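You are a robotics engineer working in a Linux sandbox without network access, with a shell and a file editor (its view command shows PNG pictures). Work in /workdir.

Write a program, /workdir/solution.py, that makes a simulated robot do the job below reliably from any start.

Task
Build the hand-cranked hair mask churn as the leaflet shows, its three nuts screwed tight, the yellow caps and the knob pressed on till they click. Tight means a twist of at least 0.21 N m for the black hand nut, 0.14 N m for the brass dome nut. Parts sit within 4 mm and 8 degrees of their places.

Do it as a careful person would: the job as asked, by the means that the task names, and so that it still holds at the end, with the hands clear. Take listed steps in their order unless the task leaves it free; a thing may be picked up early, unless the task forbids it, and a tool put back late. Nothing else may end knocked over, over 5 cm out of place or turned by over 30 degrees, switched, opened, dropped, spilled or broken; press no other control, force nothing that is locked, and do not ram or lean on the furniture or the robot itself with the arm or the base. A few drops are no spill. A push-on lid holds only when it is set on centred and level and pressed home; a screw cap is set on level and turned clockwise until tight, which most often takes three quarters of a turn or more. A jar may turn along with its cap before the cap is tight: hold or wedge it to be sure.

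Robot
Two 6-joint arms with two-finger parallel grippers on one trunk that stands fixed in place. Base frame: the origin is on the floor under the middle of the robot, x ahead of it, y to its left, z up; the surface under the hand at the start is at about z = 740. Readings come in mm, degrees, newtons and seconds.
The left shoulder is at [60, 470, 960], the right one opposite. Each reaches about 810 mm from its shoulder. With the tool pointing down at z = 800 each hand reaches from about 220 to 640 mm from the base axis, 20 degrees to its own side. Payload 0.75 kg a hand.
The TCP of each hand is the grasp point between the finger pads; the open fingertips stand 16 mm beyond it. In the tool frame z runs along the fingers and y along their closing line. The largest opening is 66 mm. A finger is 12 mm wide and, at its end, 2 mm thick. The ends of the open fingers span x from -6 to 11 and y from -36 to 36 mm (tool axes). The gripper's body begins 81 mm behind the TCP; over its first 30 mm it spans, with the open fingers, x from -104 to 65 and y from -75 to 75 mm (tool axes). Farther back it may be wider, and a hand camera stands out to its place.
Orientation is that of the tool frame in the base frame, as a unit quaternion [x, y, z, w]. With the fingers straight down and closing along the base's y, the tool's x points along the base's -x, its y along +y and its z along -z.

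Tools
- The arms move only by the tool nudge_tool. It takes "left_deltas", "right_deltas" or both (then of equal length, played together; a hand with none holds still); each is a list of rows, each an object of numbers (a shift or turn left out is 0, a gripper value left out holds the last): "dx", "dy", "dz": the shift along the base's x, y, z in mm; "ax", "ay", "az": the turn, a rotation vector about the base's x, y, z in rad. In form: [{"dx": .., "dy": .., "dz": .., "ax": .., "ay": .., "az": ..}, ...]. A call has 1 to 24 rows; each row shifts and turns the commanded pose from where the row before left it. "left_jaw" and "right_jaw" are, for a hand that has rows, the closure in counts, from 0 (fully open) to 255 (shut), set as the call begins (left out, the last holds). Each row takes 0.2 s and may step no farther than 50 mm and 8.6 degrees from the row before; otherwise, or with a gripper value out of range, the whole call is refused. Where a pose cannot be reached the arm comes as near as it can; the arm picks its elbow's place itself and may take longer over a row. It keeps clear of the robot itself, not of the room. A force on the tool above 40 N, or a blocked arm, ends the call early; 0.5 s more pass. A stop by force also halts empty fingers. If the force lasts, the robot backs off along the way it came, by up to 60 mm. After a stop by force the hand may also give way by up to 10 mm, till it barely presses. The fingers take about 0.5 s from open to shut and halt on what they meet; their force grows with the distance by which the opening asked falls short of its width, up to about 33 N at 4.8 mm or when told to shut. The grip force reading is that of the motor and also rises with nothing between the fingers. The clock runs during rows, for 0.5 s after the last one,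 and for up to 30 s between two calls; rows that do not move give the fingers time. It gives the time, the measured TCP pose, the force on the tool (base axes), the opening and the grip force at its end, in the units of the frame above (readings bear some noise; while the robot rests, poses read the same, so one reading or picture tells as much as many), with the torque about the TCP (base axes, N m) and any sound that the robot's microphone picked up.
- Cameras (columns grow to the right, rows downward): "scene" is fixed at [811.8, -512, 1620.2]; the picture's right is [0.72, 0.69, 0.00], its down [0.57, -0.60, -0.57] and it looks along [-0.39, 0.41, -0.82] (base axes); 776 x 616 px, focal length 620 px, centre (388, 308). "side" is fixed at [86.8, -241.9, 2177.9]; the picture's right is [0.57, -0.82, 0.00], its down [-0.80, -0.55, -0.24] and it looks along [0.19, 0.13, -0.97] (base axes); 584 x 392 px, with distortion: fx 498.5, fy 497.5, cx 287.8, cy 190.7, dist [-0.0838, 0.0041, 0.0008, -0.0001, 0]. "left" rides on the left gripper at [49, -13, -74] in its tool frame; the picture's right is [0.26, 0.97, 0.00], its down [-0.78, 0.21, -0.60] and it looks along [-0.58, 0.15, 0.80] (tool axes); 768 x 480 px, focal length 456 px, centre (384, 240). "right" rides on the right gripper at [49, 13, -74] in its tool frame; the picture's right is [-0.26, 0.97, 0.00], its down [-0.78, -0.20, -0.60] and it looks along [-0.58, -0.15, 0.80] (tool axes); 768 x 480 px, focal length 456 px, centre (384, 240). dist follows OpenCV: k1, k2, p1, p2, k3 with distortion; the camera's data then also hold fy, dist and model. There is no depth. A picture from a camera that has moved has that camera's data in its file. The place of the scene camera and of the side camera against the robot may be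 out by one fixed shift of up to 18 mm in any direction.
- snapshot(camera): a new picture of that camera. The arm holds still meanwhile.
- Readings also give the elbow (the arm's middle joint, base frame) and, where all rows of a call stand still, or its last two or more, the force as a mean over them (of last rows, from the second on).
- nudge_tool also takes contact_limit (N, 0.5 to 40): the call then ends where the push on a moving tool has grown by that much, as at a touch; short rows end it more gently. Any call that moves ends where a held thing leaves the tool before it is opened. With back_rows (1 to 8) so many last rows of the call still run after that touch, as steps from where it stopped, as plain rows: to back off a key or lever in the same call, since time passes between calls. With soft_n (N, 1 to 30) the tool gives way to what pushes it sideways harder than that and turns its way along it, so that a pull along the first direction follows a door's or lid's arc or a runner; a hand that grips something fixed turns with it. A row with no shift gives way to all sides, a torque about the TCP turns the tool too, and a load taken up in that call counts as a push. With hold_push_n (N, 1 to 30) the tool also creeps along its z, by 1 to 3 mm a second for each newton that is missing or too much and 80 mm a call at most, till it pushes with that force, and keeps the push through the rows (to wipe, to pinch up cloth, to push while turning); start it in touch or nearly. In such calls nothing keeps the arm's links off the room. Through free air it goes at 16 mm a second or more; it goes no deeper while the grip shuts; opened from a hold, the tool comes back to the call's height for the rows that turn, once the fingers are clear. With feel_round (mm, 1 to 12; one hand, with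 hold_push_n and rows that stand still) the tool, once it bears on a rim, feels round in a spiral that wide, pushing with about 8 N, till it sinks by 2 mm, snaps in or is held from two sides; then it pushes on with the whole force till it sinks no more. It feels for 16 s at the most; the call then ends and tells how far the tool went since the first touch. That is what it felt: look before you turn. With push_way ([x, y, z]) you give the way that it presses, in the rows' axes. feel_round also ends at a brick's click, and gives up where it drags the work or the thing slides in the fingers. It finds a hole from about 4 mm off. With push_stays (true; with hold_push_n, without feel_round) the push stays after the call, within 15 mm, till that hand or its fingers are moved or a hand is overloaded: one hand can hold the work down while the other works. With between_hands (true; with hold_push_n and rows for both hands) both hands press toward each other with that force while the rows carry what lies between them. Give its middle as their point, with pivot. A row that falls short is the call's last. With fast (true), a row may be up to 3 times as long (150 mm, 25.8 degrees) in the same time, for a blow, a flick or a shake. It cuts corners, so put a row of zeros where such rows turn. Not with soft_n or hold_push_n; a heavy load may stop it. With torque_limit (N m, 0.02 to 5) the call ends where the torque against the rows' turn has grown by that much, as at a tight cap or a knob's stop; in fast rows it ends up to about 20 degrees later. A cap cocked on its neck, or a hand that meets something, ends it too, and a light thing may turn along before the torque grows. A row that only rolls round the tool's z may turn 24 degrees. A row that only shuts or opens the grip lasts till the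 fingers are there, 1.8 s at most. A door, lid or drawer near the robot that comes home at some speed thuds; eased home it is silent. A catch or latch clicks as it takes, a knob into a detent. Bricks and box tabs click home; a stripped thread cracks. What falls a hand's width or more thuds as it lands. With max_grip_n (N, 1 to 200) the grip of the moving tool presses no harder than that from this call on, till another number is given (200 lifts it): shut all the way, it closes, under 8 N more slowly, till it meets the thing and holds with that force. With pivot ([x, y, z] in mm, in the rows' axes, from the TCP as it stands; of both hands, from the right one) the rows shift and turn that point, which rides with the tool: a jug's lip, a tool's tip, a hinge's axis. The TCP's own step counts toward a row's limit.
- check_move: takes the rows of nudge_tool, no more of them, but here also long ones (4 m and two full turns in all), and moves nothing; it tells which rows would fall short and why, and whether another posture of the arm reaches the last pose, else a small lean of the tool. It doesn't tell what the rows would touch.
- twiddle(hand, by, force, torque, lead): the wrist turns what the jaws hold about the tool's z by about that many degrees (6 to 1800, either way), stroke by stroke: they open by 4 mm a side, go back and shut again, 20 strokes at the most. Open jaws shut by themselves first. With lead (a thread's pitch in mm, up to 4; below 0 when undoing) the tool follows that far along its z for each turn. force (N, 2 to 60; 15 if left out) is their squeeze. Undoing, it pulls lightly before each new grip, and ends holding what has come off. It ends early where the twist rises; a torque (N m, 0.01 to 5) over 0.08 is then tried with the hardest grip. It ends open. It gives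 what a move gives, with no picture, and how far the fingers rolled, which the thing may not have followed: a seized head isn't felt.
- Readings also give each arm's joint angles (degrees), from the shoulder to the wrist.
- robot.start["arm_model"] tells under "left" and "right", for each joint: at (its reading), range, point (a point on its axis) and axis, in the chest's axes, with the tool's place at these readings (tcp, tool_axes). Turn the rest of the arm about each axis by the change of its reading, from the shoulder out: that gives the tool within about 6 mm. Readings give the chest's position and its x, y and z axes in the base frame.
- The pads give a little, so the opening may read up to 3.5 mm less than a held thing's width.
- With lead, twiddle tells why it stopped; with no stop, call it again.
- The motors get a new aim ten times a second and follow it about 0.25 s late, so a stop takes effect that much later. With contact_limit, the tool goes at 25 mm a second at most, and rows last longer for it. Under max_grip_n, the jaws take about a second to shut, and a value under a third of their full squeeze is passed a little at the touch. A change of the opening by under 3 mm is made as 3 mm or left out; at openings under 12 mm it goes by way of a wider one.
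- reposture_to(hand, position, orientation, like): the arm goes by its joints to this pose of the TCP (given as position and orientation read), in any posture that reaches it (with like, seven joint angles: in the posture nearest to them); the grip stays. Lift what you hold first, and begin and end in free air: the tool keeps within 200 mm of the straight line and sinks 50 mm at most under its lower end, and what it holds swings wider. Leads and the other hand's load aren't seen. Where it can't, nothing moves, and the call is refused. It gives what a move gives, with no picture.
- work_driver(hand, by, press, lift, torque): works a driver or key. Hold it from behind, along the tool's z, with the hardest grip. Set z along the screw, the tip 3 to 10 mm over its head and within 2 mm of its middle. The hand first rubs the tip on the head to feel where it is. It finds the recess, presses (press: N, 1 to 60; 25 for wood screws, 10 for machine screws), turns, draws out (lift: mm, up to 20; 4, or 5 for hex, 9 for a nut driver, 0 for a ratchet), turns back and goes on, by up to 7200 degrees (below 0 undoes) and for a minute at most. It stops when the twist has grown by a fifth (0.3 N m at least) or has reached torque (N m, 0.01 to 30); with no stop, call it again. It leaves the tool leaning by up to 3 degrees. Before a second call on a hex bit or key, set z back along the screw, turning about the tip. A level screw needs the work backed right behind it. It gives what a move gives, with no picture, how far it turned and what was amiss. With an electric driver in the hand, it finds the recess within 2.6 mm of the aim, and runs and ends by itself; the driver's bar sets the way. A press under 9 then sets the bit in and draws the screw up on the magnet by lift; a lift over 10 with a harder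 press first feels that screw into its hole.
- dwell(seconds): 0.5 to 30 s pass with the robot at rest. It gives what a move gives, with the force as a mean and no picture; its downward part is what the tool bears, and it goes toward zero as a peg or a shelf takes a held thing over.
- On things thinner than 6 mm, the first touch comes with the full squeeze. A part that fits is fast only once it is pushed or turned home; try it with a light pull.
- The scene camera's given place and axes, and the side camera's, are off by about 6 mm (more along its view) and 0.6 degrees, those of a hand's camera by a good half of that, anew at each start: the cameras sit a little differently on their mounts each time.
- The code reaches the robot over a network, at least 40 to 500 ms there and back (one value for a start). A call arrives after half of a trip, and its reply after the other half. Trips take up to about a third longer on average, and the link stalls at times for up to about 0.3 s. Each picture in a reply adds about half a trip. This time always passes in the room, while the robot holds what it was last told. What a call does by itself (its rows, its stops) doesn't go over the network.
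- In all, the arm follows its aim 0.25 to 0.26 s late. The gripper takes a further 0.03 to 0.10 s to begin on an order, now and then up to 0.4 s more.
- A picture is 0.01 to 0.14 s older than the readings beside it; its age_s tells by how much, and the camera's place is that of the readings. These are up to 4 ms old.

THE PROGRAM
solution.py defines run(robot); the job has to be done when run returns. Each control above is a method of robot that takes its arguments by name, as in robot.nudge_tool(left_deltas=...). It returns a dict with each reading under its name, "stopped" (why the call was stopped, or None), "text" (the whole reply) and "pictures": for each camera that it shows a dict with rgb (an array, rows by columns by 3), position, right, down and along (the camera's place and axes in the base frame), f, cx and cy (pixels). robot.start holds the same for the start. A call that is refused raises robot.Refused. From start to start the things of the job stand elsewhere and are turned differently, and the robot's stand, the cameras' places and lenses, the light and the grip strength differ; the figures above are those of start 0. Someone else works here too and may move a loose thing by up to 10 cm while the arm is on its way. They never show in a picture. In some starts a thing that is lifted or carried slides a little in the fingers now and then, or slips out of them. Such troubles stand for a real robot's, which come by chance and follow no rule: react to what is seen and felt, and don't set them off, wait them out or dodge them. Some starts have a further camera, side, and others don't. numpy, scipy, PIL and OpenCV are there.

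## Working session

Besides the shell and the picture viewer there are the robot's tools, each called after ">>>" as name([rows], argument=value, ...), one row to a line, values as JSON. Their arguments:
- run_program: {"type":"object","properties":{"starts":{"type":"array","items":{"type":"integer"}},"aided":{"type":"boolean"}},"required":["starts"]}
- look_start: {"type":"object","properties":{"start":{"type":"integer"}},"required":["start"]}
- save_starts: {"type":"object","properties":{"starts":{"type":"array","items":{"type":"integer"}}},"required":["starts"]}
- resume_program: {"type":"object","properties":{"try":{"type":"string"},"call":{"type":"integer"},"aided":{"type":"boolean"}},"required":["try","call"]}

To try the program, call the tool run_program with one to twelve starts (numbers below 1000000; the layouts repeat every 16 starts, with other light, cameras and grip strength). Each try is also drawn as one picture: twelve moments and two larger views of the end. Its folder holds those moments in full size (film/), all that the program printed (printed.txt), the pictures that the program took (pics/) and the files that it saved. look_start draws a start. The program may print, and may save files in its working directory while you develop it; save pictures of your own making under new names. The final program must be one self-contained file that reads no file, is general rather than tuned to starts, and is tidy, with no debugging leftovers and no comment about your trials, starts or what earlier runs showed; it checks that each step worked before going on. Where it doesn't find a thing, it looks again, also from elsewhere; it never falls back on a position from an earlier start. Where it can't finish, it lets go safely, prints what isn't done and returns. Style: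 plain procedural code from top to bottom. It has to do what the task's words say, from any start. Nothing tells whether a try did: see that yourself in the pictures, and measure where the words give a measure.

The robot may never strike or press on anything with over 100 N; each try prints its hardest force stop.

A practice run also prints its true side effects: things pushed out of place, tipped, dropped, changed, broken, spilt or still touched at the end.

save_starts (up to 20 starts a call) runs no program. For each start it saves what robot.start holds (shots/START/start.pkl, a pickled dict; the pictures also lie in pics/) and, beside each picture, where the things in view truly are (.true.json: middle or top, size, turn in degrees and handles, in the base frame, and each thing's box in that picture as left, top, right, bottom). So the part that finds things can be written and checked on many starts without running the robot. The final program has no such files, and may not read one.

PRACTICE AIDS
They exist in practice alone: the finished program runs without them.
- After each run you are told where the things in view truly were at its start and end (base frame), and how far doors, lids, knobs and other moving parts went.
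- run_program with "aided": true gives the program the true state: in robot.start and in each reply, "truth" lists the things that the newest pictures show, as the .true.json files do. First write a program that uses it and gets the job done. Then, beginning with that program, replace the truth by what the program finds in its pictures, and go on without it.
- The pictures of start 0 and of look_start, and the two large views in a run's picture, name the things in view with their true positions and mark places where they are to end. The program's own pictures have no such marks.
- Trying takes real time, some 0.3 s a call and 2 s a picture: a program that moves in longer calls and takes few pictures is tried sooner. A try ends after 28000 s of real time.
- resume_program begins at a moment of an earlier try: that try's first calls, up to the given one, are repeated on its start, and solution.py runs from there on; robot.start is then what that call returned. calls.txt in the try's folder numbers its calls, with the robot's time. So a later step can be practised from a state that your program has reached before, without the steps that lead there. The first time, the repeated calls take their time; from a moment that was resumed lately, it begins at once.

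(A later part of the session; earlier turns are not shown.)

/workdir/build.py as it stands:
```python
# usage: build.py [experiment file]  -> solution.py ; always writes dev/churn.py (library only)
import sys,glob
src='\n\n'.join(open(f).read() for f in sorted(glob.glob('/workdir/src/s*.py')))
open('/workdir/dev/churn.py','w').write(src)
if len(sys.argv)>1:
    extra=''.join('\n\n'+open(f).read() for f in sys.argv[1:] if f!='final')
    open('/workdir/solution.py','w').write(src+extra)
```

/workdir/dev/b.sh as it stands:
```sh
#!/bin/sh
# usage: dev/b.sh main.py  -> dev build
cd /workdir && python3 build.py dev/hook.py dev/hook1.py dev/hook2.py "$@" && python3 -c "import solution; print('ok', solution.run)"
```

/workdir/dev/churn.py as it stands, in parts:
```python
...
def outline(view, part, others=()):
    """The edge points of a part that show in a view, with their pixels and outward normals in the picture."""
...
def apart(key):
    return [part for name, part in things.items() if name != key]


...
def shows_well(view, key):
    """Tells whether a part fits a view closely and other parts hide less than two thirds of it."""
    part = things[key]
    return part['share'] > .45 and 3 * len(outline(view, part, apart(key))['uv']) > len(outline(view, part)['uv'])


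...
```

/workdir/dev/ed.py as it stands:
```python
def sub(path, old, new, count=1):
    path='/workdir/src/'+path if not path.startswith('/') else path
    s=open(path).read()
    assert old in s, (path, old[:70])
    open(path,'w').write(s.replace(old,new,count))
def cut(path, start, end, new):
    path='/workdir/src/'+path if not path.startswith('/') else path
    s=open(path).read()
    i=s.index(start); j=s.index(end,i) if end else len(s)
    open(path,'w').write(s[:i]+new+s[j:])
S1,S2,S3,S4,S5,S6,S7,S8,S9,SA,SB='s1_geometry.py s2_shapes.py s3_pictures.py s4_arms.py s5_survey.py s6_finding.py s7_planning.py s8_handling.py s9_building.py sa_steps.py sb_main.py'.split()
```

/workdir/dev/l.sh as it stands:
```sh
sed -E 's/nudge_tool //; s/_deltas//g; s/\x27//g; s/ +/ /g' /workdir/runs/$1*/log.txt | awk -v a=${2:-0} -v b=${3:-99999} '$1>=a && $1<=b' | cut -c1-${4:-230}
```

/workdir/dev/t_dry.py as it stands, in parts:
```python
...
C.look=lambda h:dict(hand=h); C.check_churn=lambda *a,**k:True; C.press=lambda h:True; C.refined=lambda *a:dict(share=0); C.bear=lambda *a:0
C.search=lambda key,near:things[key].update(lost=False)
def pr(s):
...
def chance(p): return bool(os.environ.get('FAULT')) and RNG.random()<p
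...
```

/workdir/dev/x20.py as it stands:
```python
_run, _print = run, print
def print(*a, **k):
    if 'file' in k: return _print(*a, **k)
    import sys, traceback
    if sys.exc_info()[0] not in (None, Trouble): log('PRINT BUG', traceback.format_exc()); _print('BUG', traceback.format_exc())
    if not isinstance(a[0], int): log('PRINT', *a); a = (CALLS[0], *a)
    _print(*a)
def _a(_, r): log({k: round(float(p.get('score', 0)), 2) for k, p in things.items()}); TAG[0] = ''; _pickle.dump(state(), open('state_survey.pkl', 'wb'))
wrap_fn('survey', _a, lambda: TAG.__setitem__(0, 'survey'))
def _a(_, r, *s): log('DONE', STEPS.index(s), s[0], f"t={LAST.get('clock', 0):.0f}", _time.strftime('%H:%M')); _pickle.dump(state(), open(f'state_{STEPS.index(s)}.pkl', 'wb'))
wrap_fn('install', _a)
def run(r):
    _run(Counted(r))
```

```bash
cd /workdir; cat src/s6_finding.py; sed -n 95,195p src/s3_pictures.py
```

```text
# ---------------------------------------------------------------- finding the parts

# A colour is log(red / green), log(green / blue) and log(brightness / the picture's median), each with its spread.
COLOURS = dict(mat=((0, .23, 0), (.06, .07, .6)), green=((-.29, .33, -.3), (.1, .09, .6)), blue=((-.3, -.27, -.3), (.16, .17, .7)),
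               red=((1.15, .26, -.7), (.35, .2, .8)), yellow=((.31, 1.4, -.2), (.1, .3, .6)), brass=((.35, 1.2, -.5), (.12, .35, .7)),
               brown=((.55, .6, -.6), (.13, .17, .6)), black=((.05, .15, -1.1), (.09, .15, .35)),
               white=((.09, .17, .4), (.04, .05, .3)), cream=((.11, .23, 0), (.04, .08, .6)), steel=((.07, .22, 0), (.1, .12, .8)))
CAPS = ('cap', 'knob', 'dome nut')
CELL = 4.
GRID = np.stack(np.meshgrid(np.arange(200, 760, CELL), np.arange(-700, 640, CELL), indexing='ij'), -1)


def coloured(view, colour):
    """How well each pixel has a colour; steel has to show edges that cross as well."""
    if colour not in view:
        logs = np.log(view['image'] + 6)
        grey = logs.mean(2)
        tint = np.dstack([logs[..., :2] - logs[..., 1:] - arms[view['hand']]['cast'], grey - np.median(grey[view['free']])])
        mean, spread = np.float32(COLOURS[colour])
        likeness = np.exp(-.5 * (((tint - mean) / spread) ** 2).sum(2))
        if colour == 'steel':
            corners = cv2.cornerMinEigenVal(cv2.GaussianBlur(grey, (0, 0), 1), 13)
            likeness = np.minimum(2.5 * cv2.GaussianBlur(likeness, (0, 0), 3), 1) * corners / (corners + 6e-4)
        view[colour] = np.float16(likeness)
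    return np.float32(view[colour])


def measure_cast(hand, views):
    """Finds a camera's colour cast from the mat."""
    logs = np.log(np.vstack([view['image'][view['free']][::50] for view in views]) + 6)
    tints, cast = logs[:, :2] - logs[:, 1:] - COLOURS['mat'][0][:2], np.zeros(2)
    for width in (.1, .07, .05, .04):
        cast = np.median(tints[norm(tints - cast) < width], 0)
    arms[hand]['cast'] = np.float32(cast)


def floor(points):
    """The height of the mat or the table under some points."""
    if 'mat' not in things:
        return np.full(np.shape(points)[:-1], MAT)
    mat = things['mat']
    inside = np.abs((points[..., :2] - mat['T'][:2, 3]) @ mat['T'][:2, :2]) < mat['skin'][:, :2].max(0) - .7
    return np.where(inside.all(-1), MAT, TABLE)


def on_table(points):
    """Which points lie on the part of the table that is round the mat and in front of the leaflet."""
    x, y = np.moveaxis(points[..., :2] - things['mat']['T'][:2, 3], -1, 0)
    return (x > -210) & (x < np.where(np.abs(y) < 290, 180, 230)) & (y > -600) & (y < 520)


def settled(part, R, xy):
    """A part with its middle over xy, turned by R and lowered onto what lies beneath."""
    T = pose(R, np.r_[xy[:2], 0] - R @ part['middle'])
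    skin = apply(T, part['skin'])
    lift = (floor(skin) - skin[:, 2]).max() + {'bridge': 8, 'mat': -8}.get(part['name'], 0)
    return dict(part, T=shifted(T, UP * lift))


def attitudes(part):
    """The ways in which a part can rest on level ground."""
    found = []
    for tilt in part['rests']:
        period = 360 / part['teeth'] if 'teeth' in part else part['period'] if tilt in (0, 180) else 360
        count = int(period * DEG * min(part['size'], 150) / 5) + 1
        found += [rot_z(k * period * DEG / count) @ rot_y(tilt * DEG) @ rot_z(45 * DEG * (tilt == 90)) for k in range(count)]
    return found


def slopes(part, xy):
    """The tilts that the mat's edge may give a part near xy."""
    found = [np.eye(3)]
    if 'mat' in things and part['size'] < 60:
        mat = things['mat']
        local = (xy - mat['T'][:2, 3]) @ mat['T'][:2, :2]
        beyond = np.abs(local) - mat['skin'][:, :2].max(0)
        axis = np.argmax(beyond)
        if abs(beyond[axis]) < part['size']:
            along = np.cross(UP, mat['T'][:3, axis] * np.sign(local[axis]))
            found += [turn(along * share * min(8 / part['size'], .6)) for share in (.6, 1.1)]
    return found


def uncovered(view, parts):
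    """The pixels of a view that neither the fingers nor some parts cover."""
    free = np.uint8(view['free'])
    for part in parts:
        for s in part['solids']:
            if 'outline' in s and part['name'] != 'mat':
                rim = s['outline'].get('corners', s['outline']['p'][::3])
                points = apply(part['T'], np.vstack([np.c_[rim, np.full(len(rim), z)] for z in (s['z0'], s['z1'])]))
                if ((points - view['T'][:3, 3]) @ view['T'][:3, 2]).min() > 10:
                    hull = cv2.convexHull(np.int32(project(view, points)))
                    cv2.polylines(cv2.fillConvexPoly(free, hull, 0), [hull], True, 0, 11)
    return free


def top_view(views, colour, height, others):
    """How well the views agree on a colour at each cell of the grid, at a height above the floor."""
    points = np.dstack([GRID, floor(GRID) + height])
    total, weights = 0, .05
    for view in views:
        uv = np.float32(project(view, points))
        weight = (300 / norm(points - view['T'][:3, 3])) ** 4 * cv2.remap(uncovered(view, others), uv, None, cv2.INTER_NEAREST)
        total = total + weight * cv2.remap(cv2.blur(coloured(view, colour), (5, 5)), uv, None, cv2.INTER_LINEAR)
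        weights = weights + weight
    return np.float32(total / weights)


def stencil(part, R):
    """A filter that answers where a part's footprint stands out from its surroundings."""
    corners = (part['skin'] - part['middle']) @ R.T
    half = int(norm(corners[:, :2]).max() / CELL) + 4
    inside = np.zeros((2 * half + 1,) * 2, np.float32)
    cv2.fillConvexPoly(inside, cv2.convexHull(np.int32(np.round(corners[:, 1::-1] / CELL + half))), 1)
    around = cv2.dilate(inside, np.ones((7, 7))) - inside
    return inside / inside.sum() - .7 * around / around.sum()


def candidates(views, part, others, count, allowed):
    """The likeliest places of a kind of part, each with the attitudes that suit it."""
    height = {'mat': 0, 'base': 16, 'bridge': 16, 'big gear': 12, 'bar': 11, 'paddle': 20, 'crank': 8, 'pot': 10}.get(part['name'], part['height'] * .6)
    evidence = top_view(views, part['colour'], height, others)
    ways = attitudes(part)
    scores = np.array([cv2.filter2D(evidence, -1, stencil(part, R), borderType=cv2.BORDER_CONSTANT) for R in ways])
    best = scores.max(0) * allowed
    found = []
    while len(found) < count and best.max() > max(.02, .2 * scores.max()):
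        i, j = np.unravel_index(best.argmax(), best.shape)
        near = scores[:, max(i - 2, 0):i + 3, max(j - 2, 0):j + 3].max((1, 2))
        margin = .97 if part['size'] > 100 else .6
        found.append((GRID[i, j], [R for R, score in zip(ways, near) if score >= margin * best[i, j]]))
        best[norm(GRID - GRID[i, j]) < max(20, .7 * part['size'])] = 0
    return found


def glide(views, part, others, reach):
    """Shifts a part over the table, by up to reach, to where its outline lies best on edges; gives it with that score."""
    steps = np.arange(-reach, reach + .1, 1.5)
    shifts = np.stack(np.meshgrid(steps, steps, [0.]), -1).reshape(-1, 3)
    total, count = 0, 20
    for view in views:
        line = outline(view, part, others)
        pick = slice(None, None, len(line['uv']) // 120 + 1)
        k = np.round(np.arctan2(line['n'][pick, 1], line['n'][pick, 0]) * 8 / np.pi).astype(int) % 8
        uv = line['uv'][pick, None] + project(view, middle(part) + shifts) - project(view, middle(part))
        uv = np.clip(uv + .5, 0, np.array(view['free'].shape[::-1]) - 1).astype(int)
        total, count = total + edge_maps(view)[k[:, None], uv[..., 1], uv[..., 0]].sum(0, float), count + len(k)
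    return total.max() / count, dict(part, T=shifted(part['T'], shifts[total.argmax()]))


def best_views(views, point, count):
    def rank(view):
        return norm(point - view['T'][:3, 3]) / (.01 + in_picture(view, project(view, point + 15 * np.r_[np.eye(3), -np.eye(3)])).mean() ** 3)
    return [view for view in sorted(views, key=rank)[:count] if in_picture(view, project(view, point[None]))[0]]


def colour_share(views, part, others):
    """How much of a part's outline has the part's colour on its inside."""
    values = [0.]
    for view in views:
        line = outline(view, part, others)
        pick = line['contour'] & ~np.array([s['steel'] for s in part['solids']])[line['solid']]
        uv = (line['uv'] - 2.5 * line['n'] + .5)[pick].astype(int)
        values += list(coloured(view, part['colour'])[uv[:, 1], uv[:, 0]])
    return np.mean(values)


def refined(views, part, others, spread, reaches=(4, 3, 2, 1.5, 1.2)):
    motion, share, count, _ = fit(views, [part], middle(part), spread, others, reaches=reaches)
    return dict(moved(part, motion), share=share * (count > 15))


def best_tooth(views, part, others):
    """A gear turned by whole teeth so that its square fits the views best."""
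    turns = np.arange(0, part['period'], 360 / part['teeth']) * DEG
    fits = [refined(views, dict(part, T=part['T'] @ at(0, 0, 0, a)), others, [1, 1, .3, .01, .01, .03], (1.2,)) for a in turns]
    return max(fits, key=lambda guess: guess['share'])


def hollowness(view, part, others):
    """How clearly a view shows the dark mouth of a hole in the underside of a part; below 0 where it shows a plain face."""
    wall, eye = part['solids'][0], view['T'][:3, 3]
    facing = unit(part['T'][:3, 3] - eye) @ part['T'][:3, 2]
    if facing < .3:
        return 0
    ring, inner = np.c_[circle(1)['p'], np.zeros(24)], wall['holes'][0]['r']
    T = refined([view], part, others, [1.5, 1.5, 1, .01, .01, .01], (3, 2, 1.5))['T']
    points = apply(T, np.vstack([ring * inner * .45, ring * (inner + wall['outline']['r']) / 2]))
    uv = project(view, points)
    if not in_picture(view, uv).all() or any(hidden(o['solids'], *(apply(inverse(o['T']), p) for p in (points, eye))).any() for o in others):
        return 0
    grey = np.log(view['image'][uv[:, 1].astype(int), uv[:, 0].astype(int)].mean(1) + 6)
    return facing * np.clip(np.median(grey[24:]) - np.median(grey[:24]) - .14, -.14, .4)


def turned_over(part):
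    return dict(part, T=part['T'] @ twist(np.array([0, 0, 0, np.pi, 0, 0]), part['middle']))


def wrong_way_round(views, part, others):
    """How much the views speak for a cap-like part having its hole at the other end."""
    if part['name'] not in CAPS:
        return 0
    return sum(hollowness(view, turned_over(part), others) - hollowness(view, part, others) for view in views)


def identify(views, part, xy, ways, others):
    """The pose near xy in which a kind of part fits the views best."""
    many = best_views(views, np.r_[xy, MAT + 10], 8)
    views = many[:6 if part['size'] > 100 else 4]
    if not views:
        return dict(part, score=0)
    tilts = slopes(part, xy)
    guesses = sorted((glide(views[:3], settled(part, tilt @ R, xy), others, {'pot': 36, 'base': 15, 'bridge': 15, 'paddle': 15}.get(part['name'], 9)) for R in ways for tilt in tilts),
                     key=lambda guess: -guess[0])
    give = .12 if len(tilts) > 1 else .01
    spread = [4, 4, .3 + 10 * give, give, give, .1]
    fits = [refined(views, settled(guess, guess['T'][:3, :3], middle(guess)), others, spread) for _, guess in guesses[:4]]
    best = max(fits, key=lambda guess: guess['share'])
    if 'teeth' in part:
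        best = best_tooth(views, best, others)
    score = best['share'] * min(1, colour_share(views, best, others) / .3)
    reversal = wrong_way_round(many, best, others) if score > .4 else 0
    if reversal > 0:
        best = refined(views, turned_over(best), others, spread)
    return dict(best, score=score, unsure=part['name'] in CAPS and abs(reversal) < .3)


def find(views, part, others, count=1, within=True):
    """Up to count parts of a kind that the views show apart from the others, the best first."""
    allowed = within & on_table(GRID)
    for other in others:
        if other['name'] != 'mat':
            corners = cv2.convexHull(np.int32((apply(other['T'], other['skin'])[:, 1::-1] - GRID[0, 0, ::-1]) / CELL + .5))
            allowed = allowed & (cv2.fillConvexPoly(np.zeros(allowed.shape, np.uint8), corners, 1) == 0)
    tries = count + (4 if part['colour'] == 'steel' else 2 if part['size'] < 100 else 1)
    fits = [identify(views, part, xy, ways, others) for xy, ways in candidates(views, part, others, tries, allowed)]
    found = []
    for guess in sorted(fits, key=lambda guess: -guess['score']):
        if guess['score'] > .1 and all(norm(middle(guess) - middle(other)) > 18 for other in found):
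            found.append(guess)
    return found


def find_mat(views):
    """Finds the mat, and with it a first calibration of both arms."""
    places = candidates(views, KINDS['mat'], [], 1, True)
    if not places:
        raise Trouble('the mat is nowhere to be seen')
    xy, ways = places[0]
    mat = settled(KINDS['mat'], ways[len(ways) // 2], xy)
    masks = [cv2.morphologyEx(cv2.blur(coloured(view, 'mat'), (3, 3)), cv2.MORPH_CLOSE, np.ones((41, 41))) for view in views]
    calibrate([dict(view, image=cv2.merge([100 + 100 * mask] * 3)) for view, mask in zip(views, masks)], [mat],
              (50, 40, 30, 25, 20, 16, 12, 9, 7, 5))
    for view in views:
        aim_view(view)
    calibrate(views, [mat], (5, 4, 3))
    return mat


def find_all(views, names):
    """Enters the parts of some kinds in things, the clearest first."""
    for least in (.55, .4):
        wanted = [KINDS[name] for name in names if len(of_kind(name)) < KINDS[name]['count']]
        fits = [guess for part in wanted for guess in find(views, part, list(things.values()), part['count'] - len(of_kind(part['name'])))]
        for guess in sorted(fits, key=lambda guess: -guess['score']):
            count = len(of_kind(guess['name']))
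            if guess['score'] > least and count < guess['count'] and all(norm(middle(guess) - middle(p)) > 18 or p['size'] > 100 for p in things.values()):
                things[guess['name'] + ' 2' * count] = guess


def of_kind(name):
    return [part for part in things.values() if part['name'] == name]
    height, width = view['free'].shape
    ok = (uv[:, 0] > 4) & (uv[:, 0] < width - 5) & (uv[:, 1] > 4) & (uv[:, 1] < height - 5)
    ok[ok] = view['free'][uv[ok, 1].astype(int), uv[ok, 0].astype(int)]
    return ok


def outline(view, part, others=()):
    """The edge points of a part that show in a view, with their pixels and outward normals in the picture."""
    eye, T = view['T'][:3, 3], part['T']
    E = edges(part['solids'], apply(inverse(T), eye))
    W = apply(T, E[:, :3])
    uv = project(view, W)
    ok = in_picture(view, uv) & ((W - eye) @ view['T'][:3, 2] > 20)
    sight = unit(W - eye)
    for other in others:
        near = ok & (norm(np.cross(sight, middle(other) - eye)) < other['size'])
        if near.any() and other['T'] is not T:
            back = inverse(other['T'])
            ok[near] = ~hidden(other['solids'], apply(back, W[near]), apply(back, eye))
    E, W, uv = E[ok], W[ok], uv[ok]
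    n = unit(project(view, W + .1 * E[:, 3:6] @ T[:3, :3].T) - uv)[:, ::-1] * [1, -1]
    n[((project(view, W + .1 * E[:, 6:9] @ T[:3, :3].T) - uv) * n).sum(1) < 0] *= -1
    return dict(points=W, uv=uv, n=n, contour=E[:, 9] > 0, solid=E[:, 10].astype(int))


def profiles(image, uv, n, span):
    """The colours along each normal, from -span to span pixels."""
    Q = uv[:, None] + np.arange(-span, span + 1.)[:, None] * n[:, None]
    total = 0
    for side in (-1.5, 0, 1.5):
        R = (Q + side * (n[:, ::-1] * [1, -1])[:, None]).astype(np.float32)
        total = total + cv2.remap(image, R[..., 0], R[..., 1], cv2.INTER_LINEAR, borderMode=cv2.BORDER_REPLICATE)
    return total / 3


def seek(view, line, reach):
    """For each edge point, the offset along its normal to the likeliest edge in the picture, and that edge's strength."""
    span = int(2 * reach) + 3
    colours = profiles(view['image'], line['uv'], line['n'], span)
    step = (colours[:, 2:] - colours[:, :-2]) / (2 * colours.mean(1, keepdims=True) + 16)
    grey = step.mean(2, keepdims=True)
    g = np.sqrt(grey[..., 0] ** 2 + 5 * ((step - grey) ** 2).sum(2))
    offsets = np.arange(2 - span, span - 1)
    middle = g[:, 1:-1]
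    peak = (middle >= g[:, 2:]) & (middle > g[:, :-2])
    k = np.argmax(peak * middle ** 2 / (middle ** 2 + .06 ** 2) * np.exp(-.5 * (offsets / reach) ** 2), 1)
    i = np.arange(len(k))
    a, b, c = g[i, k], g[i, k + 1], g[i, k + 2]
    return offsets[k] + np.clip((a - c) / np.minimum(2 * (a - 2 * b + c), -1e-6), -.5, .5), peak[i, k] * b * b / (b * b + .03 ** 2)


def edge_maps(view):
    """How clearly the picture has an edge at each pixel, for eight directions of its normal."""
    if 'maps' not in view:
        mix = np.float32([[1 / 3, 1 / 3, 1 / 3], [1.6, -1.6, 0], [.9, .9, -1.8]])
        image = cv2.transform(np.log(view['image'] + 8), mix)
        gx, gy = (cv2.Sobel(image, cv2.CV_32F, dx, 1 - dx, scale=1 / 8) for dx in (1, 0))
        xx, xy, yy = (gx * gx).sum(2), (gx * gy).sum(2), (gy * gy).sum(2)
        maps = [np.maximum(np.cos(a) * (xx - yy) + 2 * np.sin(a) * xy, 0) / (xx + yy + .03 ** 2) for a in np.arange(8) * np.pi / 4]
        view['maps'] = np.float16([cv2.GaussianBlur(np.float32(m), (0, 0), 1.2) * view['free'] for m in maps])
    return view['maps']


def sensitivity(view, line, about):
    """How far each edge point moves along its normal for a twist about a point."""
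    R, n = view['T'][:3, :3], line['n']
    Y = (line['points'] - view['T'][:3, 3]) @ R
    pull = (np.c_[n, -(n * Y[:, :2]).sum(1) / Y[:, 2]] * view['f'] / Y[:, 2:]) @ R.T
    return np.c_[pull, np.cross(line['points'] - about, pull)]


def fit(views, parts, about, spread, others=(), start=np.eye(4), reaches=(4, 3, 2, 1.5, 1.2)):
    """Moves a rigid group of parts onto the edges in the views.

    spread holds the uncertainty of the parts' poses as a twist about a point. Gives the motion, the share of the edge points
    that lie on an edge, their number, and the information on the twist.
    """
    prior = np.diag(np.asarray(spread, float) ** -2) if np.ndim(spread) == 1 else spread
    motion, share, count, information = start, 0., 0, np.zeros((6, 6))
    for reach in reaches:
        group = [moved(part, motion) for part in parts]
        centre = apply(motion, about)
        rows = []
        for view in views:
            for part in group:
                line = outline(view, part, [*group, *others])
                if len(line['uv']):
                    rows.append(np.c_[sensitivity(view, line, centre), np.transpose(seek(view, line, reach)), line['contour']])
        if not rows:
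            return motion, 0., 0, information
        rows = np.vstack(rows)
        A, offset, strength, contour = rows[:, :6], rows[:, 6], rows[:, 7], rows[:, 8]
        so_far, x = untwist(motion, about), np.zeros(6)
        for _ in range(5):
            weight = strength * (1 + contour) / (1 + ((offset - A @ x) / (.5 * reach)) ** 2) ** 2 / (2 * reach ** 2)
            information = A.T @ (A * weight[:, None])
            x = np.linalg.solve(information + prior, A.T @ (weight * offset) - prior @ so_far)
        motion = twist(x, centre) @ motion
        share = np.average(strength * np.exp(-.5 * (offset - A @ x) ** 2), weights=1 + contour)
        count = len(rows)
    return motion, share, count, information
```

```bash
cd /workdir/dev; export OMP_NUM_THREADS=1; python3 - <<'E'
from ed import *
sub('/workdir/dev/t_dry.py',"C.search=lambda key","C.shows_well=lambda *a:not chance(.1)\nC.search=lambda key")
sub(SA,"and 3 * len(outline(view, part, apart(key))['uv']) > len(outline(view, part)['uv'])","and len(outline(view, part, apart(key))['uv']) > .4 * len(outline(view, part)['uv'])")
sub(SA,"fits a view closely and other parts hide less than two thirds of it.","fits a view closely and other parts leave a good deal of it in sight.")
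E
python3 ../build.py; (FAULT=5 timeout 550 python3 t_dry.py 7 > /tmp/d1.txt 2>&1 &) ; FAULT=6 timeout 550 python3 t_dry.py 0 > /tmp/d2.txt 2>&1; sleep 20; cat /tmp/d1.txt /tmp/d2.txt
```

```text
7 6 [] 187 {'rows': 6414, 'calls': 914, 'strokes': 6} [461,-29,90] pot:L20 !!Trouble: the pot is not where it was.@pick<pick_<fetch<put_on<install pot:L20 bar:L20 pad:L30 pad:L50 sle:L5 sle:R10 sle:L10 bri:L35 nut:R-0 nut:L-0 !!Trouble: the nut 2 is not on its thread.@tighten<install !!Trouble: the nut 2 is not on its thread.@tighten<install nut:R-0 !!Trouble: the nut is not on its thread.@tighten<install !!Trouble: the churn is not where it was.@need_churn<tighten<install <<claw -3 go<travel<park<free_hands>> col:R30 bus:L30 bus:L20 gea:R15 gea:R20 !!Trouble: the gear 2 does not go into its place.@put_on<install gea:R20 cap:R20 cap:R30 big:R15 cra:R10 [457,-73,90] !!Trouble: the churn is not where it was.@need_churn<slide_base<slide_<bring_within_reach<fetch<put_on<install [457,-73,90] dom:R35 !!Trouble: the dome nut is not where it was.@pick<pick_<fetch<put_on<install dom:R-40 dom:R-0 kno:R50
0 0 [] 229 {'rows': 5151, 'calls': 722, 'strokes': 6} [466,-51,90] pot:L25 bar:L-25 pad:L35 pad:L-40 <<claw -4 line_up<close_in<pick<pick_>> sle:L10 !!Trouble: the sleeve 2 is not where it was.@pick<pick_<fetch<put_on<install sle:L5 sle:R10 sle:L15 bri:R15 [471,-23,100] nut:R-5 nut:L-0 nut:R-25 nut:R-0 col:R-30 bus:R25 bus:L-30 gea:R15 gea:R-35 cap:R25 !!Trouble: the cap is not where it was.@pick<pick_<fetch<put_on<install cap:R25 cap:R30 big:R15 cra:R15 [467,-83,90] dom:R-35 dom:R-0 kno:R50
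```

```bash
cd /workdir/dev; export OMP_NUM_THREADS=1; grep -n "def refined" -A4 ../src/s6_finding.py; grep -n "def check_part" -A12 ../src/s8_handling.py; grep -n "def shows_well" -A5 ../src/sa_steps.py; ls ../runs | tail -5
```

```text
169:def refined(views, part, others, spread, reaches=(4, 3, 2, 1.5, 1.2)):
170-    motion, share, count, _ = fit(views, [part], middle(part), spread, others, reaches=reaches)
171-    return dict(moved(part, motion), share=share * (count > 15))
172-
173-
146:def check_part(views, key, spread, lifts=(0,), swings=()):
147-    """Fits one part to close views, also trying it higher up by lifts and moved by swings; tells whether it is about where it was."""
148-    part, others = things[key], apart(key)
149-    guesses = [part] + [glide(views, moved(part, at(0, 0, lift)), others, 2 * spread[0])[1] for lift in lifts]
150-    guesses += [dict(part, T=part['T'] @ swing) for swing in swings]
151-    fits = [refined(views, guess, others, spread, CLOSE) for guess in guesses]
152-    best = max(fits, key=lambda guess: guess['share'] + .03 * (guess is fits[0]))
153-    if best['share'] > .35:
154-        things[key] = best
155-    return best['share'] > .35
156-
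157-
158-def check_play(view, key):
262:def shows_well(view, key):
263-    """Tells whether a part fits a view closely and other parts leave a good deal of it in sight."""
264-    part = things[key]
265-    return part['share'] > .45 and len(outline(view, part, apart(key))['uv']) > .4 * len(outline(view, part)['uv'])
266-
267-
039_start43
039_start46
039_start47
040_start54
040_start56
```

```bash
cd /workdir/dev; export OMP_NUM_THREADS=1; python3 ../build.py; timeout 500 python3 t_bar.py 040_start54 034_start0 040_start56 038_start18 2>&1 | tail -40
```

```text
040_start54 152 176 True 0.54 pins [ 5.   0.9 44.9  0.5] True 0.54 pins [ 5.   0.9 44.9  0.5]
040_start54 179 111 True 0.52 pins [ 5.6 -2.6 45.6 -2.6] True 0.79 pins [ 4.3 -0.1 43.6 -8. ]
034_start0 191 51 True 0.79 pins [ 5.7 -0.3 45.7 -0.1] True 0.83 pins [ 5.8 -3.1 45.6 -0. ]
034_start0 199 101 True 0.57 pins [ 5.9 -0.1 45.8 -0.1] True 0.57 pins [ 5.9 -0.1 45.8 -0.1]
034_start0 215 43 True 0.64 pins [ 5.  -0.6 45.  -0.3] True 0.64 pins [ 5.  -0.6 45.  -0.3]
040_start56 152 3 False 0.71 pins [ 5.3 -0.9 45.3 -0.7] False 0.71 pins [ 5.3 -0.9 45.3 -0.7]
040_start56 162 179 True 0.76 pins [ 5.8 -0.7 45.8 -1. ] True 0.76 pins [ 5.8 -0.7 45.8 -1. ]
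040_start56 177 174 True 0.80 pins [ 4.7 -0.5 44.7 -0.5] True 0.80 pins [ 4.7 -0.5 44.7 -0.5]
040_start56 190 61 True 0.63 pins [ 4.4 -0.7 44.4 -0.9] True 0.63 pins [ 4.4 -0.7 44.4 -0.9]
040_start56 213 42 True 0.72 pins [ 4.9 -0.  44.9  0.2] True 0.72 pins [ 4.9 -0.  44.9  0.2]
038_start18 159 276 True 0.65 pins [44.6  0.5  4.6  0.5] True 0.65 pins [44.6  0.5  4.6  0.5]
038_start18 185 103 True 0.70 pins [45.1  0.3  5.1  0.3] True 0.70 pins [45.1  0.3  5.1  0.3]
038_start18 198 156 True 0.74 pins [45.3  0.3  5.3  0.1] True 0.74 pins [45.3  0.3  5.3  0.1]
038_start18 215 97 True 0.72 pins [44.1 -1.5  4.2 -0.6] True 0.72 pins [44.1 -1.5  4.2 -0.6]
```

```bash
cd /workdir/dev; export OMP_NUM_THREADS=1; python3 - <<'E'
from ed import *
sub(S8,"guess['share'] + .03 * (guess is fits[0]))","guess['share'] + (.07 if swings else .03) * (guess is fits[0]))")
E
cd ..; sh dev/b.sh dev/x20.py; cd dev; timeout 200 python3 t_bar.py 040_start54 034_start0 | tail
```

```text
ok <function run at 0x7efc07110220>
040_start54 152 176 True 0.54 pins [ 5.   0.9 44.9  0.5] True 0.54 pins [ 5.   0.9 44.9  0.5]
040_start54 179 111 True 0.52 pins [ 5.6 -2.6 45.6 -2.6] True 0.79 pins [ 4.3 -0.1 43.6 -8. ]
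034_start0 191 51 True 0.79 pins [ 5.7 -0.3 45.7 -0.1] True 0.79 pins [ 5.7 -0.3 45.7 -0.1]
034_start0 199 101 True 0.57 pins [ 5.9 -0.1 45.8 -0.1] True 0.57 pins [ 5.9 -0.1 45.8 -0.1]
034_start0 215 43 True 0.64 pins [ 5.  -0.6 45.  -0.3] True 0.64 pins [ 5.  -0.6 45.  -0.3]
```

>>> run_program(starts=[57,58])

```text
start 57: the program ran to its end; ended at 2847 s after 1310 calls; force stops 0; side effects: none; picture: runs/041_start57/film.png
truly, at the start (base frame, mm): churn base middle [454.0, -31.0, 808.0], turned -81.0 degrees; enamel pot middle [500.0, 182.0, 783.0], turned -90.0 degrees; pivot bar middle [408.0, 389.0, 760.0], turned -173.0 degrees; wire paddle middle [358.0, 148.0, 800.0], turned 158.0 degrees; black sleeve middle [358.0, 310.0, 789.0], turned -90.0 degrees; brass bush middle [268.0, 145.0, 755.0], turned 126.0 degrees; small gear middle [552.0, -413.0, 754.0], turned -64.0 degrees; wire paddle middle [499.0, 386.0, 792.0], turned 111.0 degrees; black sleeve middle [293.0, 310.0, 789.0], turned -90.0 degrees; brass bush middle [417.0, 295.0, 755.0], turned -87.0 degrees; small gear middle [485.0, -325.0, 754.0], turned -170.0 degrees; green bridge middle [314.0, -14.0, 791.0], turned -96.0 degrees; steel collar middle [575.0, -249.0, 749.0], turned 78.0 degrees; big gear middle [508.0, -245.0, 770.0], turned -90.0 degrees; crank arm middle [357.0, -234.0, 761.0], turned 96.0 degrees; yellow shaft cap middle [376.0, -426.0, 755.0], turned 135.0 degrees
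truly, at the end (base frame, mm): churn base middle [453.0, 15.0, 808.0], turned -90.0 degrees; enamel pot middle [454.0, 40.0, 801.0], turned -134.0 degrees; pivot bar middle [453.0, 40.0, 790.0], turned -91.0 degrees; wire paddle middle [452.0, 20.0, 834.0], turned 87.0 degrees; black sleeve middle [452.0, -90.0, 807.0], turned -150.0 degrees; brass bush middle [452.0, 60.0, 856.0], turned -156.0 degrees; small gear middle [451.0, 60.0, 870.0], turned -88.0 degrees; wire paddle middle [452.0, 60.0, 834.0], turned 91.0 degrees; black sleeve middle [454.0, 120.0, 807.0], turned -111.0 degrees; brass bush middle [451.0, 20.0, 856.0], turned -35.0 degrees; small gear middle [452.0, 20.0, 870.0], turned 179.0 degrees; green bridge middle [452.0, 16.0, 883.0], turned -90.0 degrees; steel collar middle [452.0, -29.0, 860.0], turned 150.0 degrees; big gear middle [452.0, -29.0, 886.0], turned 89.0 degrees; crank arm middle [291.0, -289.0, 761.0], turned 23.0 degrees; yellow shaft cap middle [452.0, 20.0, 883.0], turned 74.0 degrees
759 Trouble: the gear does not go into its place.
776 Trouble: the gear is not where it was.
796 found gear 0.75 [ 435.3 -194.9  754.1] tilt 0 was [ 397.9 -158.5  754. ]
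999 Trouble: the crank has slipped out of the right hand.
1104 Trouble: the crank is nowhere to be seen.
1207 Trouble: the crank is nowhere to be seen.
1310 Trouble: the crank is nowhere to be seen.
1310 Giving up, since the crank is nowhere to be seen. Not built on: crank, dome nut, knob.

start 58: the program ran to its end; ended at 2093 s after 1046 calls; force stops 0; side effects: none; picture: runs/041_start58/film.png
truly, at the start (base frame, mm): churn base middle [493.0, 10.0, 808.0], turned -90.0 degrees; enamel pot middle [550.0, 232.0, 783.0], turned -90.0 degrees; pivot bar middle [496.0, 365.0, 768.0], turned 64.0 degrees; wire paddle middle [396.0, 211.0, 800.0], turned 152.0 degrees; black sleeve middle [408.0, 360.0, 789.0], turned -90.0 degrees; brass bush middle [314.0, 264.0, 755.0], turned -104.0 degrees; small gear middle [597.0, -291.0, 754.0], turned -15.0 degrees; wire paddle middle [428.0, 285.0, 800.0], turned -90.0 degrees; black sleeve middle [343.0, 360.0, 789.0], turned -90.0 degrees; brass bush middle [369.0, 419.0, 748.0], turned 151.0 degrees; small gear middle [465.0, -325.0, 754.0], turned 106.0 degrees; green bridge middle [353.0, 10.0, 791.0], turned -90.0 degrees; steel collar middle [292.0, -112.0, 749.0], turned 71.0 degrees; big gear middle [581.0, -201.0, 770.0], turned -48.0 degrees; crank arm middle [420.0, -242.0, 761.0], turned 82.0 degrees; yellow shaft cap middle [482.0, -257.0, 755.0], turned -168.0 degrees
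truly, at the end (base frame, mm): churn base middle [454.0, -74.0, 808.0], turned -90.0 degrees; enamel pot middle [454.0, -49.0, 801.0], turned -148.0 degrees; pivot bar middle [454.0, -49.0, 790.0], turned 90.0 degrees; wire paddle middle [454.0, -69.0, 834.0], turned 88.0 degrees; black sleeve middle [453.0, -179.0, 807.0], turned -149.0 degrees; brass bush middle [454.0, -69.0, 856.0], turned -28.0 degrees; small gear middle [454.0, -69.0, 870.0], turned -1.0 degrees; wire paddle middle [454.0, -29.0, 834.0], turned 179.0 degrees; black sleeve middle [454.0, 32.0, 807.0], turned -78.0 degrees; brass bush middle [454.0, -29.0, 856.0], turned -4.0 degrees; small gear middle [454.0, -29.0, 870.0], turned 89.0 degrees; green bridge middle [454.0, -73.0, 883.0], turned -90.0 degrees; steel collar middle [454.0, -118.0, 860.0], turned 175.0 degrees; big gear middle [454.0, -118.0, 886.0], turned 90.0 degrees; crank arm middle [434.0, -119.0, 910.0], turned -180.0 degrees; yellow shaft cap middle [454.0, -69.0, 883.0], turned 176.0 degrees
1046 The churn is built.
```

```bash
cd /workdir; grep -E "DONE|PRINT|slid" runs/041_start57/log.txt; grep -E "DONE|PRINT|slid" runs/041_start58/log.txt; sh dev/l.sh 041_start57 975 1012 230
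```

```text
70 slid [448.8 -31.3 748. ] [424.8 -39.3 748. ] [421.1 -39.1 748. ] 556 559
97 DONE 0 pot t=224 19:34
140 DONE 1 bar t=318 19:36
183 DONE 2 paddle t=421 19:38
215 DONE 3 paddle t=489 19:40
271 DONE 4 sleeve t=594 19:43
309 DONE 5 sleeve t=660 19:45
333 slid [422.7 -38.6 748.9] [454.7  89.4 748.9] [451.9  91.9 746.9] 605 599
378 DONE 6 bridge t=802 19:49
532 DONE 7 nut t=1140 19:57
560 slid [448.7  94.3 747.7] [448.7  18.3 747.7] [447.1  15.1 747.5] 556 612
634 DONE 8 nut t=1359 20:05
669 DONE 9 collar t=1420 20:07
702 DONE 10 bush t=1487 20:09
728 DONE 11 bush t=1531 20:10
759 PRINT Trouble: the gear does not go into its place.
776 PRINT Trouble: the gear is not where it was.
831 DONE 12 gear t=1774 20:14
886 DONE 13 gear t=1893 20:17
923 DONE 14 cap t=1976 20:19
957 DONE 15 cap t=2052 20:22
987 DONE 16 big gear t=2114 20:23
999 PRINT Trouble: the crank has slipped out of the right hand.
1104 PRINT Trouble: the crank is nowhere to be seen.
1207 PRINT Trouble: the crank is nowhere to be seen.
1310 PRINT Trouble: the crank is nowhere to be seen.
1310 PRINT Giving up, since the crank is nowhere to be seen. Not built on: crank, dome nut, knob.
74 slid [494.2  10.2 747.9] [466.2 -41.8 747.9] [464.5 -44.1 748.1] 587 585
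104 DONE 0 pot t=232 19:34
141 DONE 1 bar t=300 19:36
174 DONE 2 paddle t=370 19:37
204 DONE 3 paddle t=427 19:39
262 DONE 4 sleeve t=529 19:41
301 DONE 5 sleeve t=595 19:43
363 DONE 6 bridge t=746 19:47
468 DONE 7 nut t=984 19:53
591 DONE 8 nut t=1221 19:59
630 DONE 9 collar t=1293 20:01
661 DONE 10 bush t=1353 20:03
693 DONE 11 bush t=1408 20:04
723 DONE 12 gear t=1466 20:05
755 DONE 13 gear t=1528 20:07
781 DONE 14 cap t=1580 20:09
816 DONE 15 cap t=1652 20:11
852 DONE 16 big gear t=1718 20:12
882 DONE 17 crank t=1775 20:14
915 slid [463.6 -43.6 748.1] [459.6 -75.6 748.1] [454.2 -74.5 748.2] 604 557
1012 DONE 18 dome nut t=2025 20:22
1043 DONE 19 knob t=2083 20:24
1046 PRINT The churn is built.
975 {right: 4} t=2099 r p=[449.6 -24. 953.6] F=[0.9 1.2 0.9] w=22.9 g=33.0 
976 {right: 4} t=2101 r p=[449.9 -23.8 945.8] F=[0.7 0.4 1. ] w=22.9 g=32.9 
976 lower 49 True [-0.3 -0.3 48.1] [0.7 0.4 1. ]
976 lower 49 True [-0.3 -0.3 48.1] [0.7 0.4 1. ]
977 {right: 4} t=2102 r p=[449.4 -24.1 935.8] F=[1.3 2. 1.1] w=22.9 g=33.0 
978 {right: 4} t=2104 r p=[450. -23.6 926.6] F=[0.6 1.5 2.3] w=22.9 g=33.3 
979 {right: 4} t=2105 r p=[449.3 -23.8 917.1] F=[0.7 2.1 2.4] w=22.9 g=33.3 
980 {right: 3} t=2107 r p=[449.5 -23.7 912.9] F=[0.8 1. 2. ] w=22.9 g=32.8 
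980 lower 15 True [-0.2 -0.3 15.6] [0.8 1. 2. ]
981 {right: 4} t=2108 r p=[449.5 -23.7 904. ] F=[0.3 1.9 2. ] w=22.9 g=32.8 
981 lower 6 True [-0. -0.4 6.6] [0.3 1.9 2. ]
981 lower 6 True [-0. -0.4 6.6] [0.3 1.9 2. ]
982 {right: 3} t=2109 r p=[449.5 -23.5 899. ] F=[1.4 1.4 2.2] w=22.9 g=33.2 
982 lower 0.5 True [-0.1 -0.4 1.3] [1.4 1.4 2.2]
983 {right: 1} t=2110 r p=[449.4 -23.5 898.7] F=[0.8 0.3 1.3] w=22.9 g=33.8 
984 {right: 1, right_jaw: 116} t=2111 r p=[448.7 -24.6 897.4] F=[-4.1 -4.5 0.2] w=35.8 g=0.0 
985 {right: 2} t=2113 r p=[447.7 -26.2 925.2] F=[ 0.7 0.9 -3.6] w=35.8 g=0.0 
986 {right: 6, right_jaw: 0} t=2114 r p=[431.9 -65. 927. ] F=[ 6.6 6.6 -0.6] w=65.9 g=0.1 
987 churn True (np.float64(0.58), 766) [ 0.6 0.1 -0.6] [-0. -0. -0.2] z -0.5
987 part big gear True 0.81 [ 0.4 -0.1 -0.1] [ 0.1 -0.3 0.1] at [-45.1 -0.4 115.9] tool [-40.9 17.4 63.1]
987 part big gear True 0.81 [ 0.3 -0.2 -0. ] [ 0.1 -0.2 0. ] at [-45.2 -0.3 116. ] tool [-40.8 17.4 63. ]
987 verify big gear 0.81 mine [-44.9 -0.3 138. ] yaw -0.4 tilt 0.2
987 DONE 16 big gear t=2114 20:23
987 plan crank [447.3 15.4] 1.9 [(right, np.float64(1.9), tilt, 20, array([446.9, -29.4, 897.6]))]
988 {right: 2} t=2117 r p=[432.6 -66. 952.8] F=[ 0.2 -0.4 -3.9] w=65.9 g=0.0 
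989 {right: 24, right_jaw: 0} t=2122 r p=[ 344.6 -169.9 809.8] F=[1. 1.3 1.7] w=65.9 g=0.1 
990 {right: 4, right_jaw: 0} t=2124 r p=[ 334.3 -186.9 798.6] F=[0.1 0.9 2. ] w=65.9 g=0.0 
991 part crank True 0.68 [0.2 0.1 0.2] [-0. -0.2 0.2] at [-270.7 90.6 0.1] tool [61.1 17.2 49.9]
992 {right: 6, right_jaw: 85} t=2126 r p=[ 358.3 -244.7 790.6] F=[ 2.9 4.5 -2.7] w=43.9 g=0.1 
993 {right: 7} t=2128 r p=[ 359.5 -243.4 776.7] F=[-1.7 -2.6 1.2] w=43.9 g=0.1 
994 {right: 7} t=2130 r p=[ 356.6 -246.4 776.3] F=[-2.1 -2.6 2.1] w=43.9 g=0.0 
995 {right: 7} t=2132 r p=[ 357.4 -245.7 776.8] F=[-2.3 -2.7 2.5] w=43.9 g=0.0 
996 {right: 3} t=2134 r p=[ 357.4 -245.6 766.4] F=[-3.6 -2.2 2.2] w=43.9 g=0.3 
997 {right: 1, max_grip_n: 200, right_jaw: 255} t=2135 r p=[ 357.6 -245.4 766.5] F=[-1.8 -1.8 1.1] w=29.9 g=33.0 
998 {right: 6} t=2137 r p=[ 358.3 -246.6 808.2] F=[-1.4 0.6 -4.4] w=29.9 g=33.3 
999 {right: 24} t=2140 r p=[ 305. -283.8 910.1] F=[-0.2 0.8 0.7] w=0.0 g=24.0 stopped in row 8 (right hand): the held thing left the tool; the commanded pose is now the measured one 
999 PRINT Trouble: the crank has slipped out of the right hand.
1000 {right: 1, right_jaw: 201} t=2141 r p=[ 305. -283.8 910.1] F=[0.7 0.2 0.1] w=14.0 g=0.0 
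1001 {right: 6} t=2143 r p=[ 305.4 -284.4 959.1] F=[ 0.3 0.4 -2.8] w=14.0 g=0.0 
1002 {right: 22} t=2148 r p=[ 296.2 -400.9 1042.6] F=[ 1.2 -0.2 -3. ] w=14.0 g=0.1 
1003 {right: 14, right_jaw: 0} t=2152 r p=[ 229.2 -267. 934.8] F=[0.3 0.2 2.3] w=66.1 g=0.3 
1005 {right: 10, right_jaw: 0} t=2155 r p=[ 183.3 -321.3 936.7] F=[2.4 3.2 0.6] w=66.1 g=0.2 
1007 {right: 21, right_jaw: 0} t=2160 r p=[ 248.6 -143.1 934.6] F=[-2.7 -4.1 0. ] w=66.1 g=0.2 
1009 {right: 18, right_jaw: 0} t=2164 r p=[ 308.6 -303.4 964. ] F=[ 3.9 3.5 -0.8] w=66.1 g=0.0 
1010 {right: 4} t=2166 r p=[ 306.5 -298.8 933.9] F=[0.6 0.7 3. ] w=66.1 g=0.2 
1012 {right: 10, right_jaw: 0} t=2169 r p=[ 231.7 -320.1 937.9] F=[ 2.5 1.8 -0.5] w=66.1 g=0.0 
```

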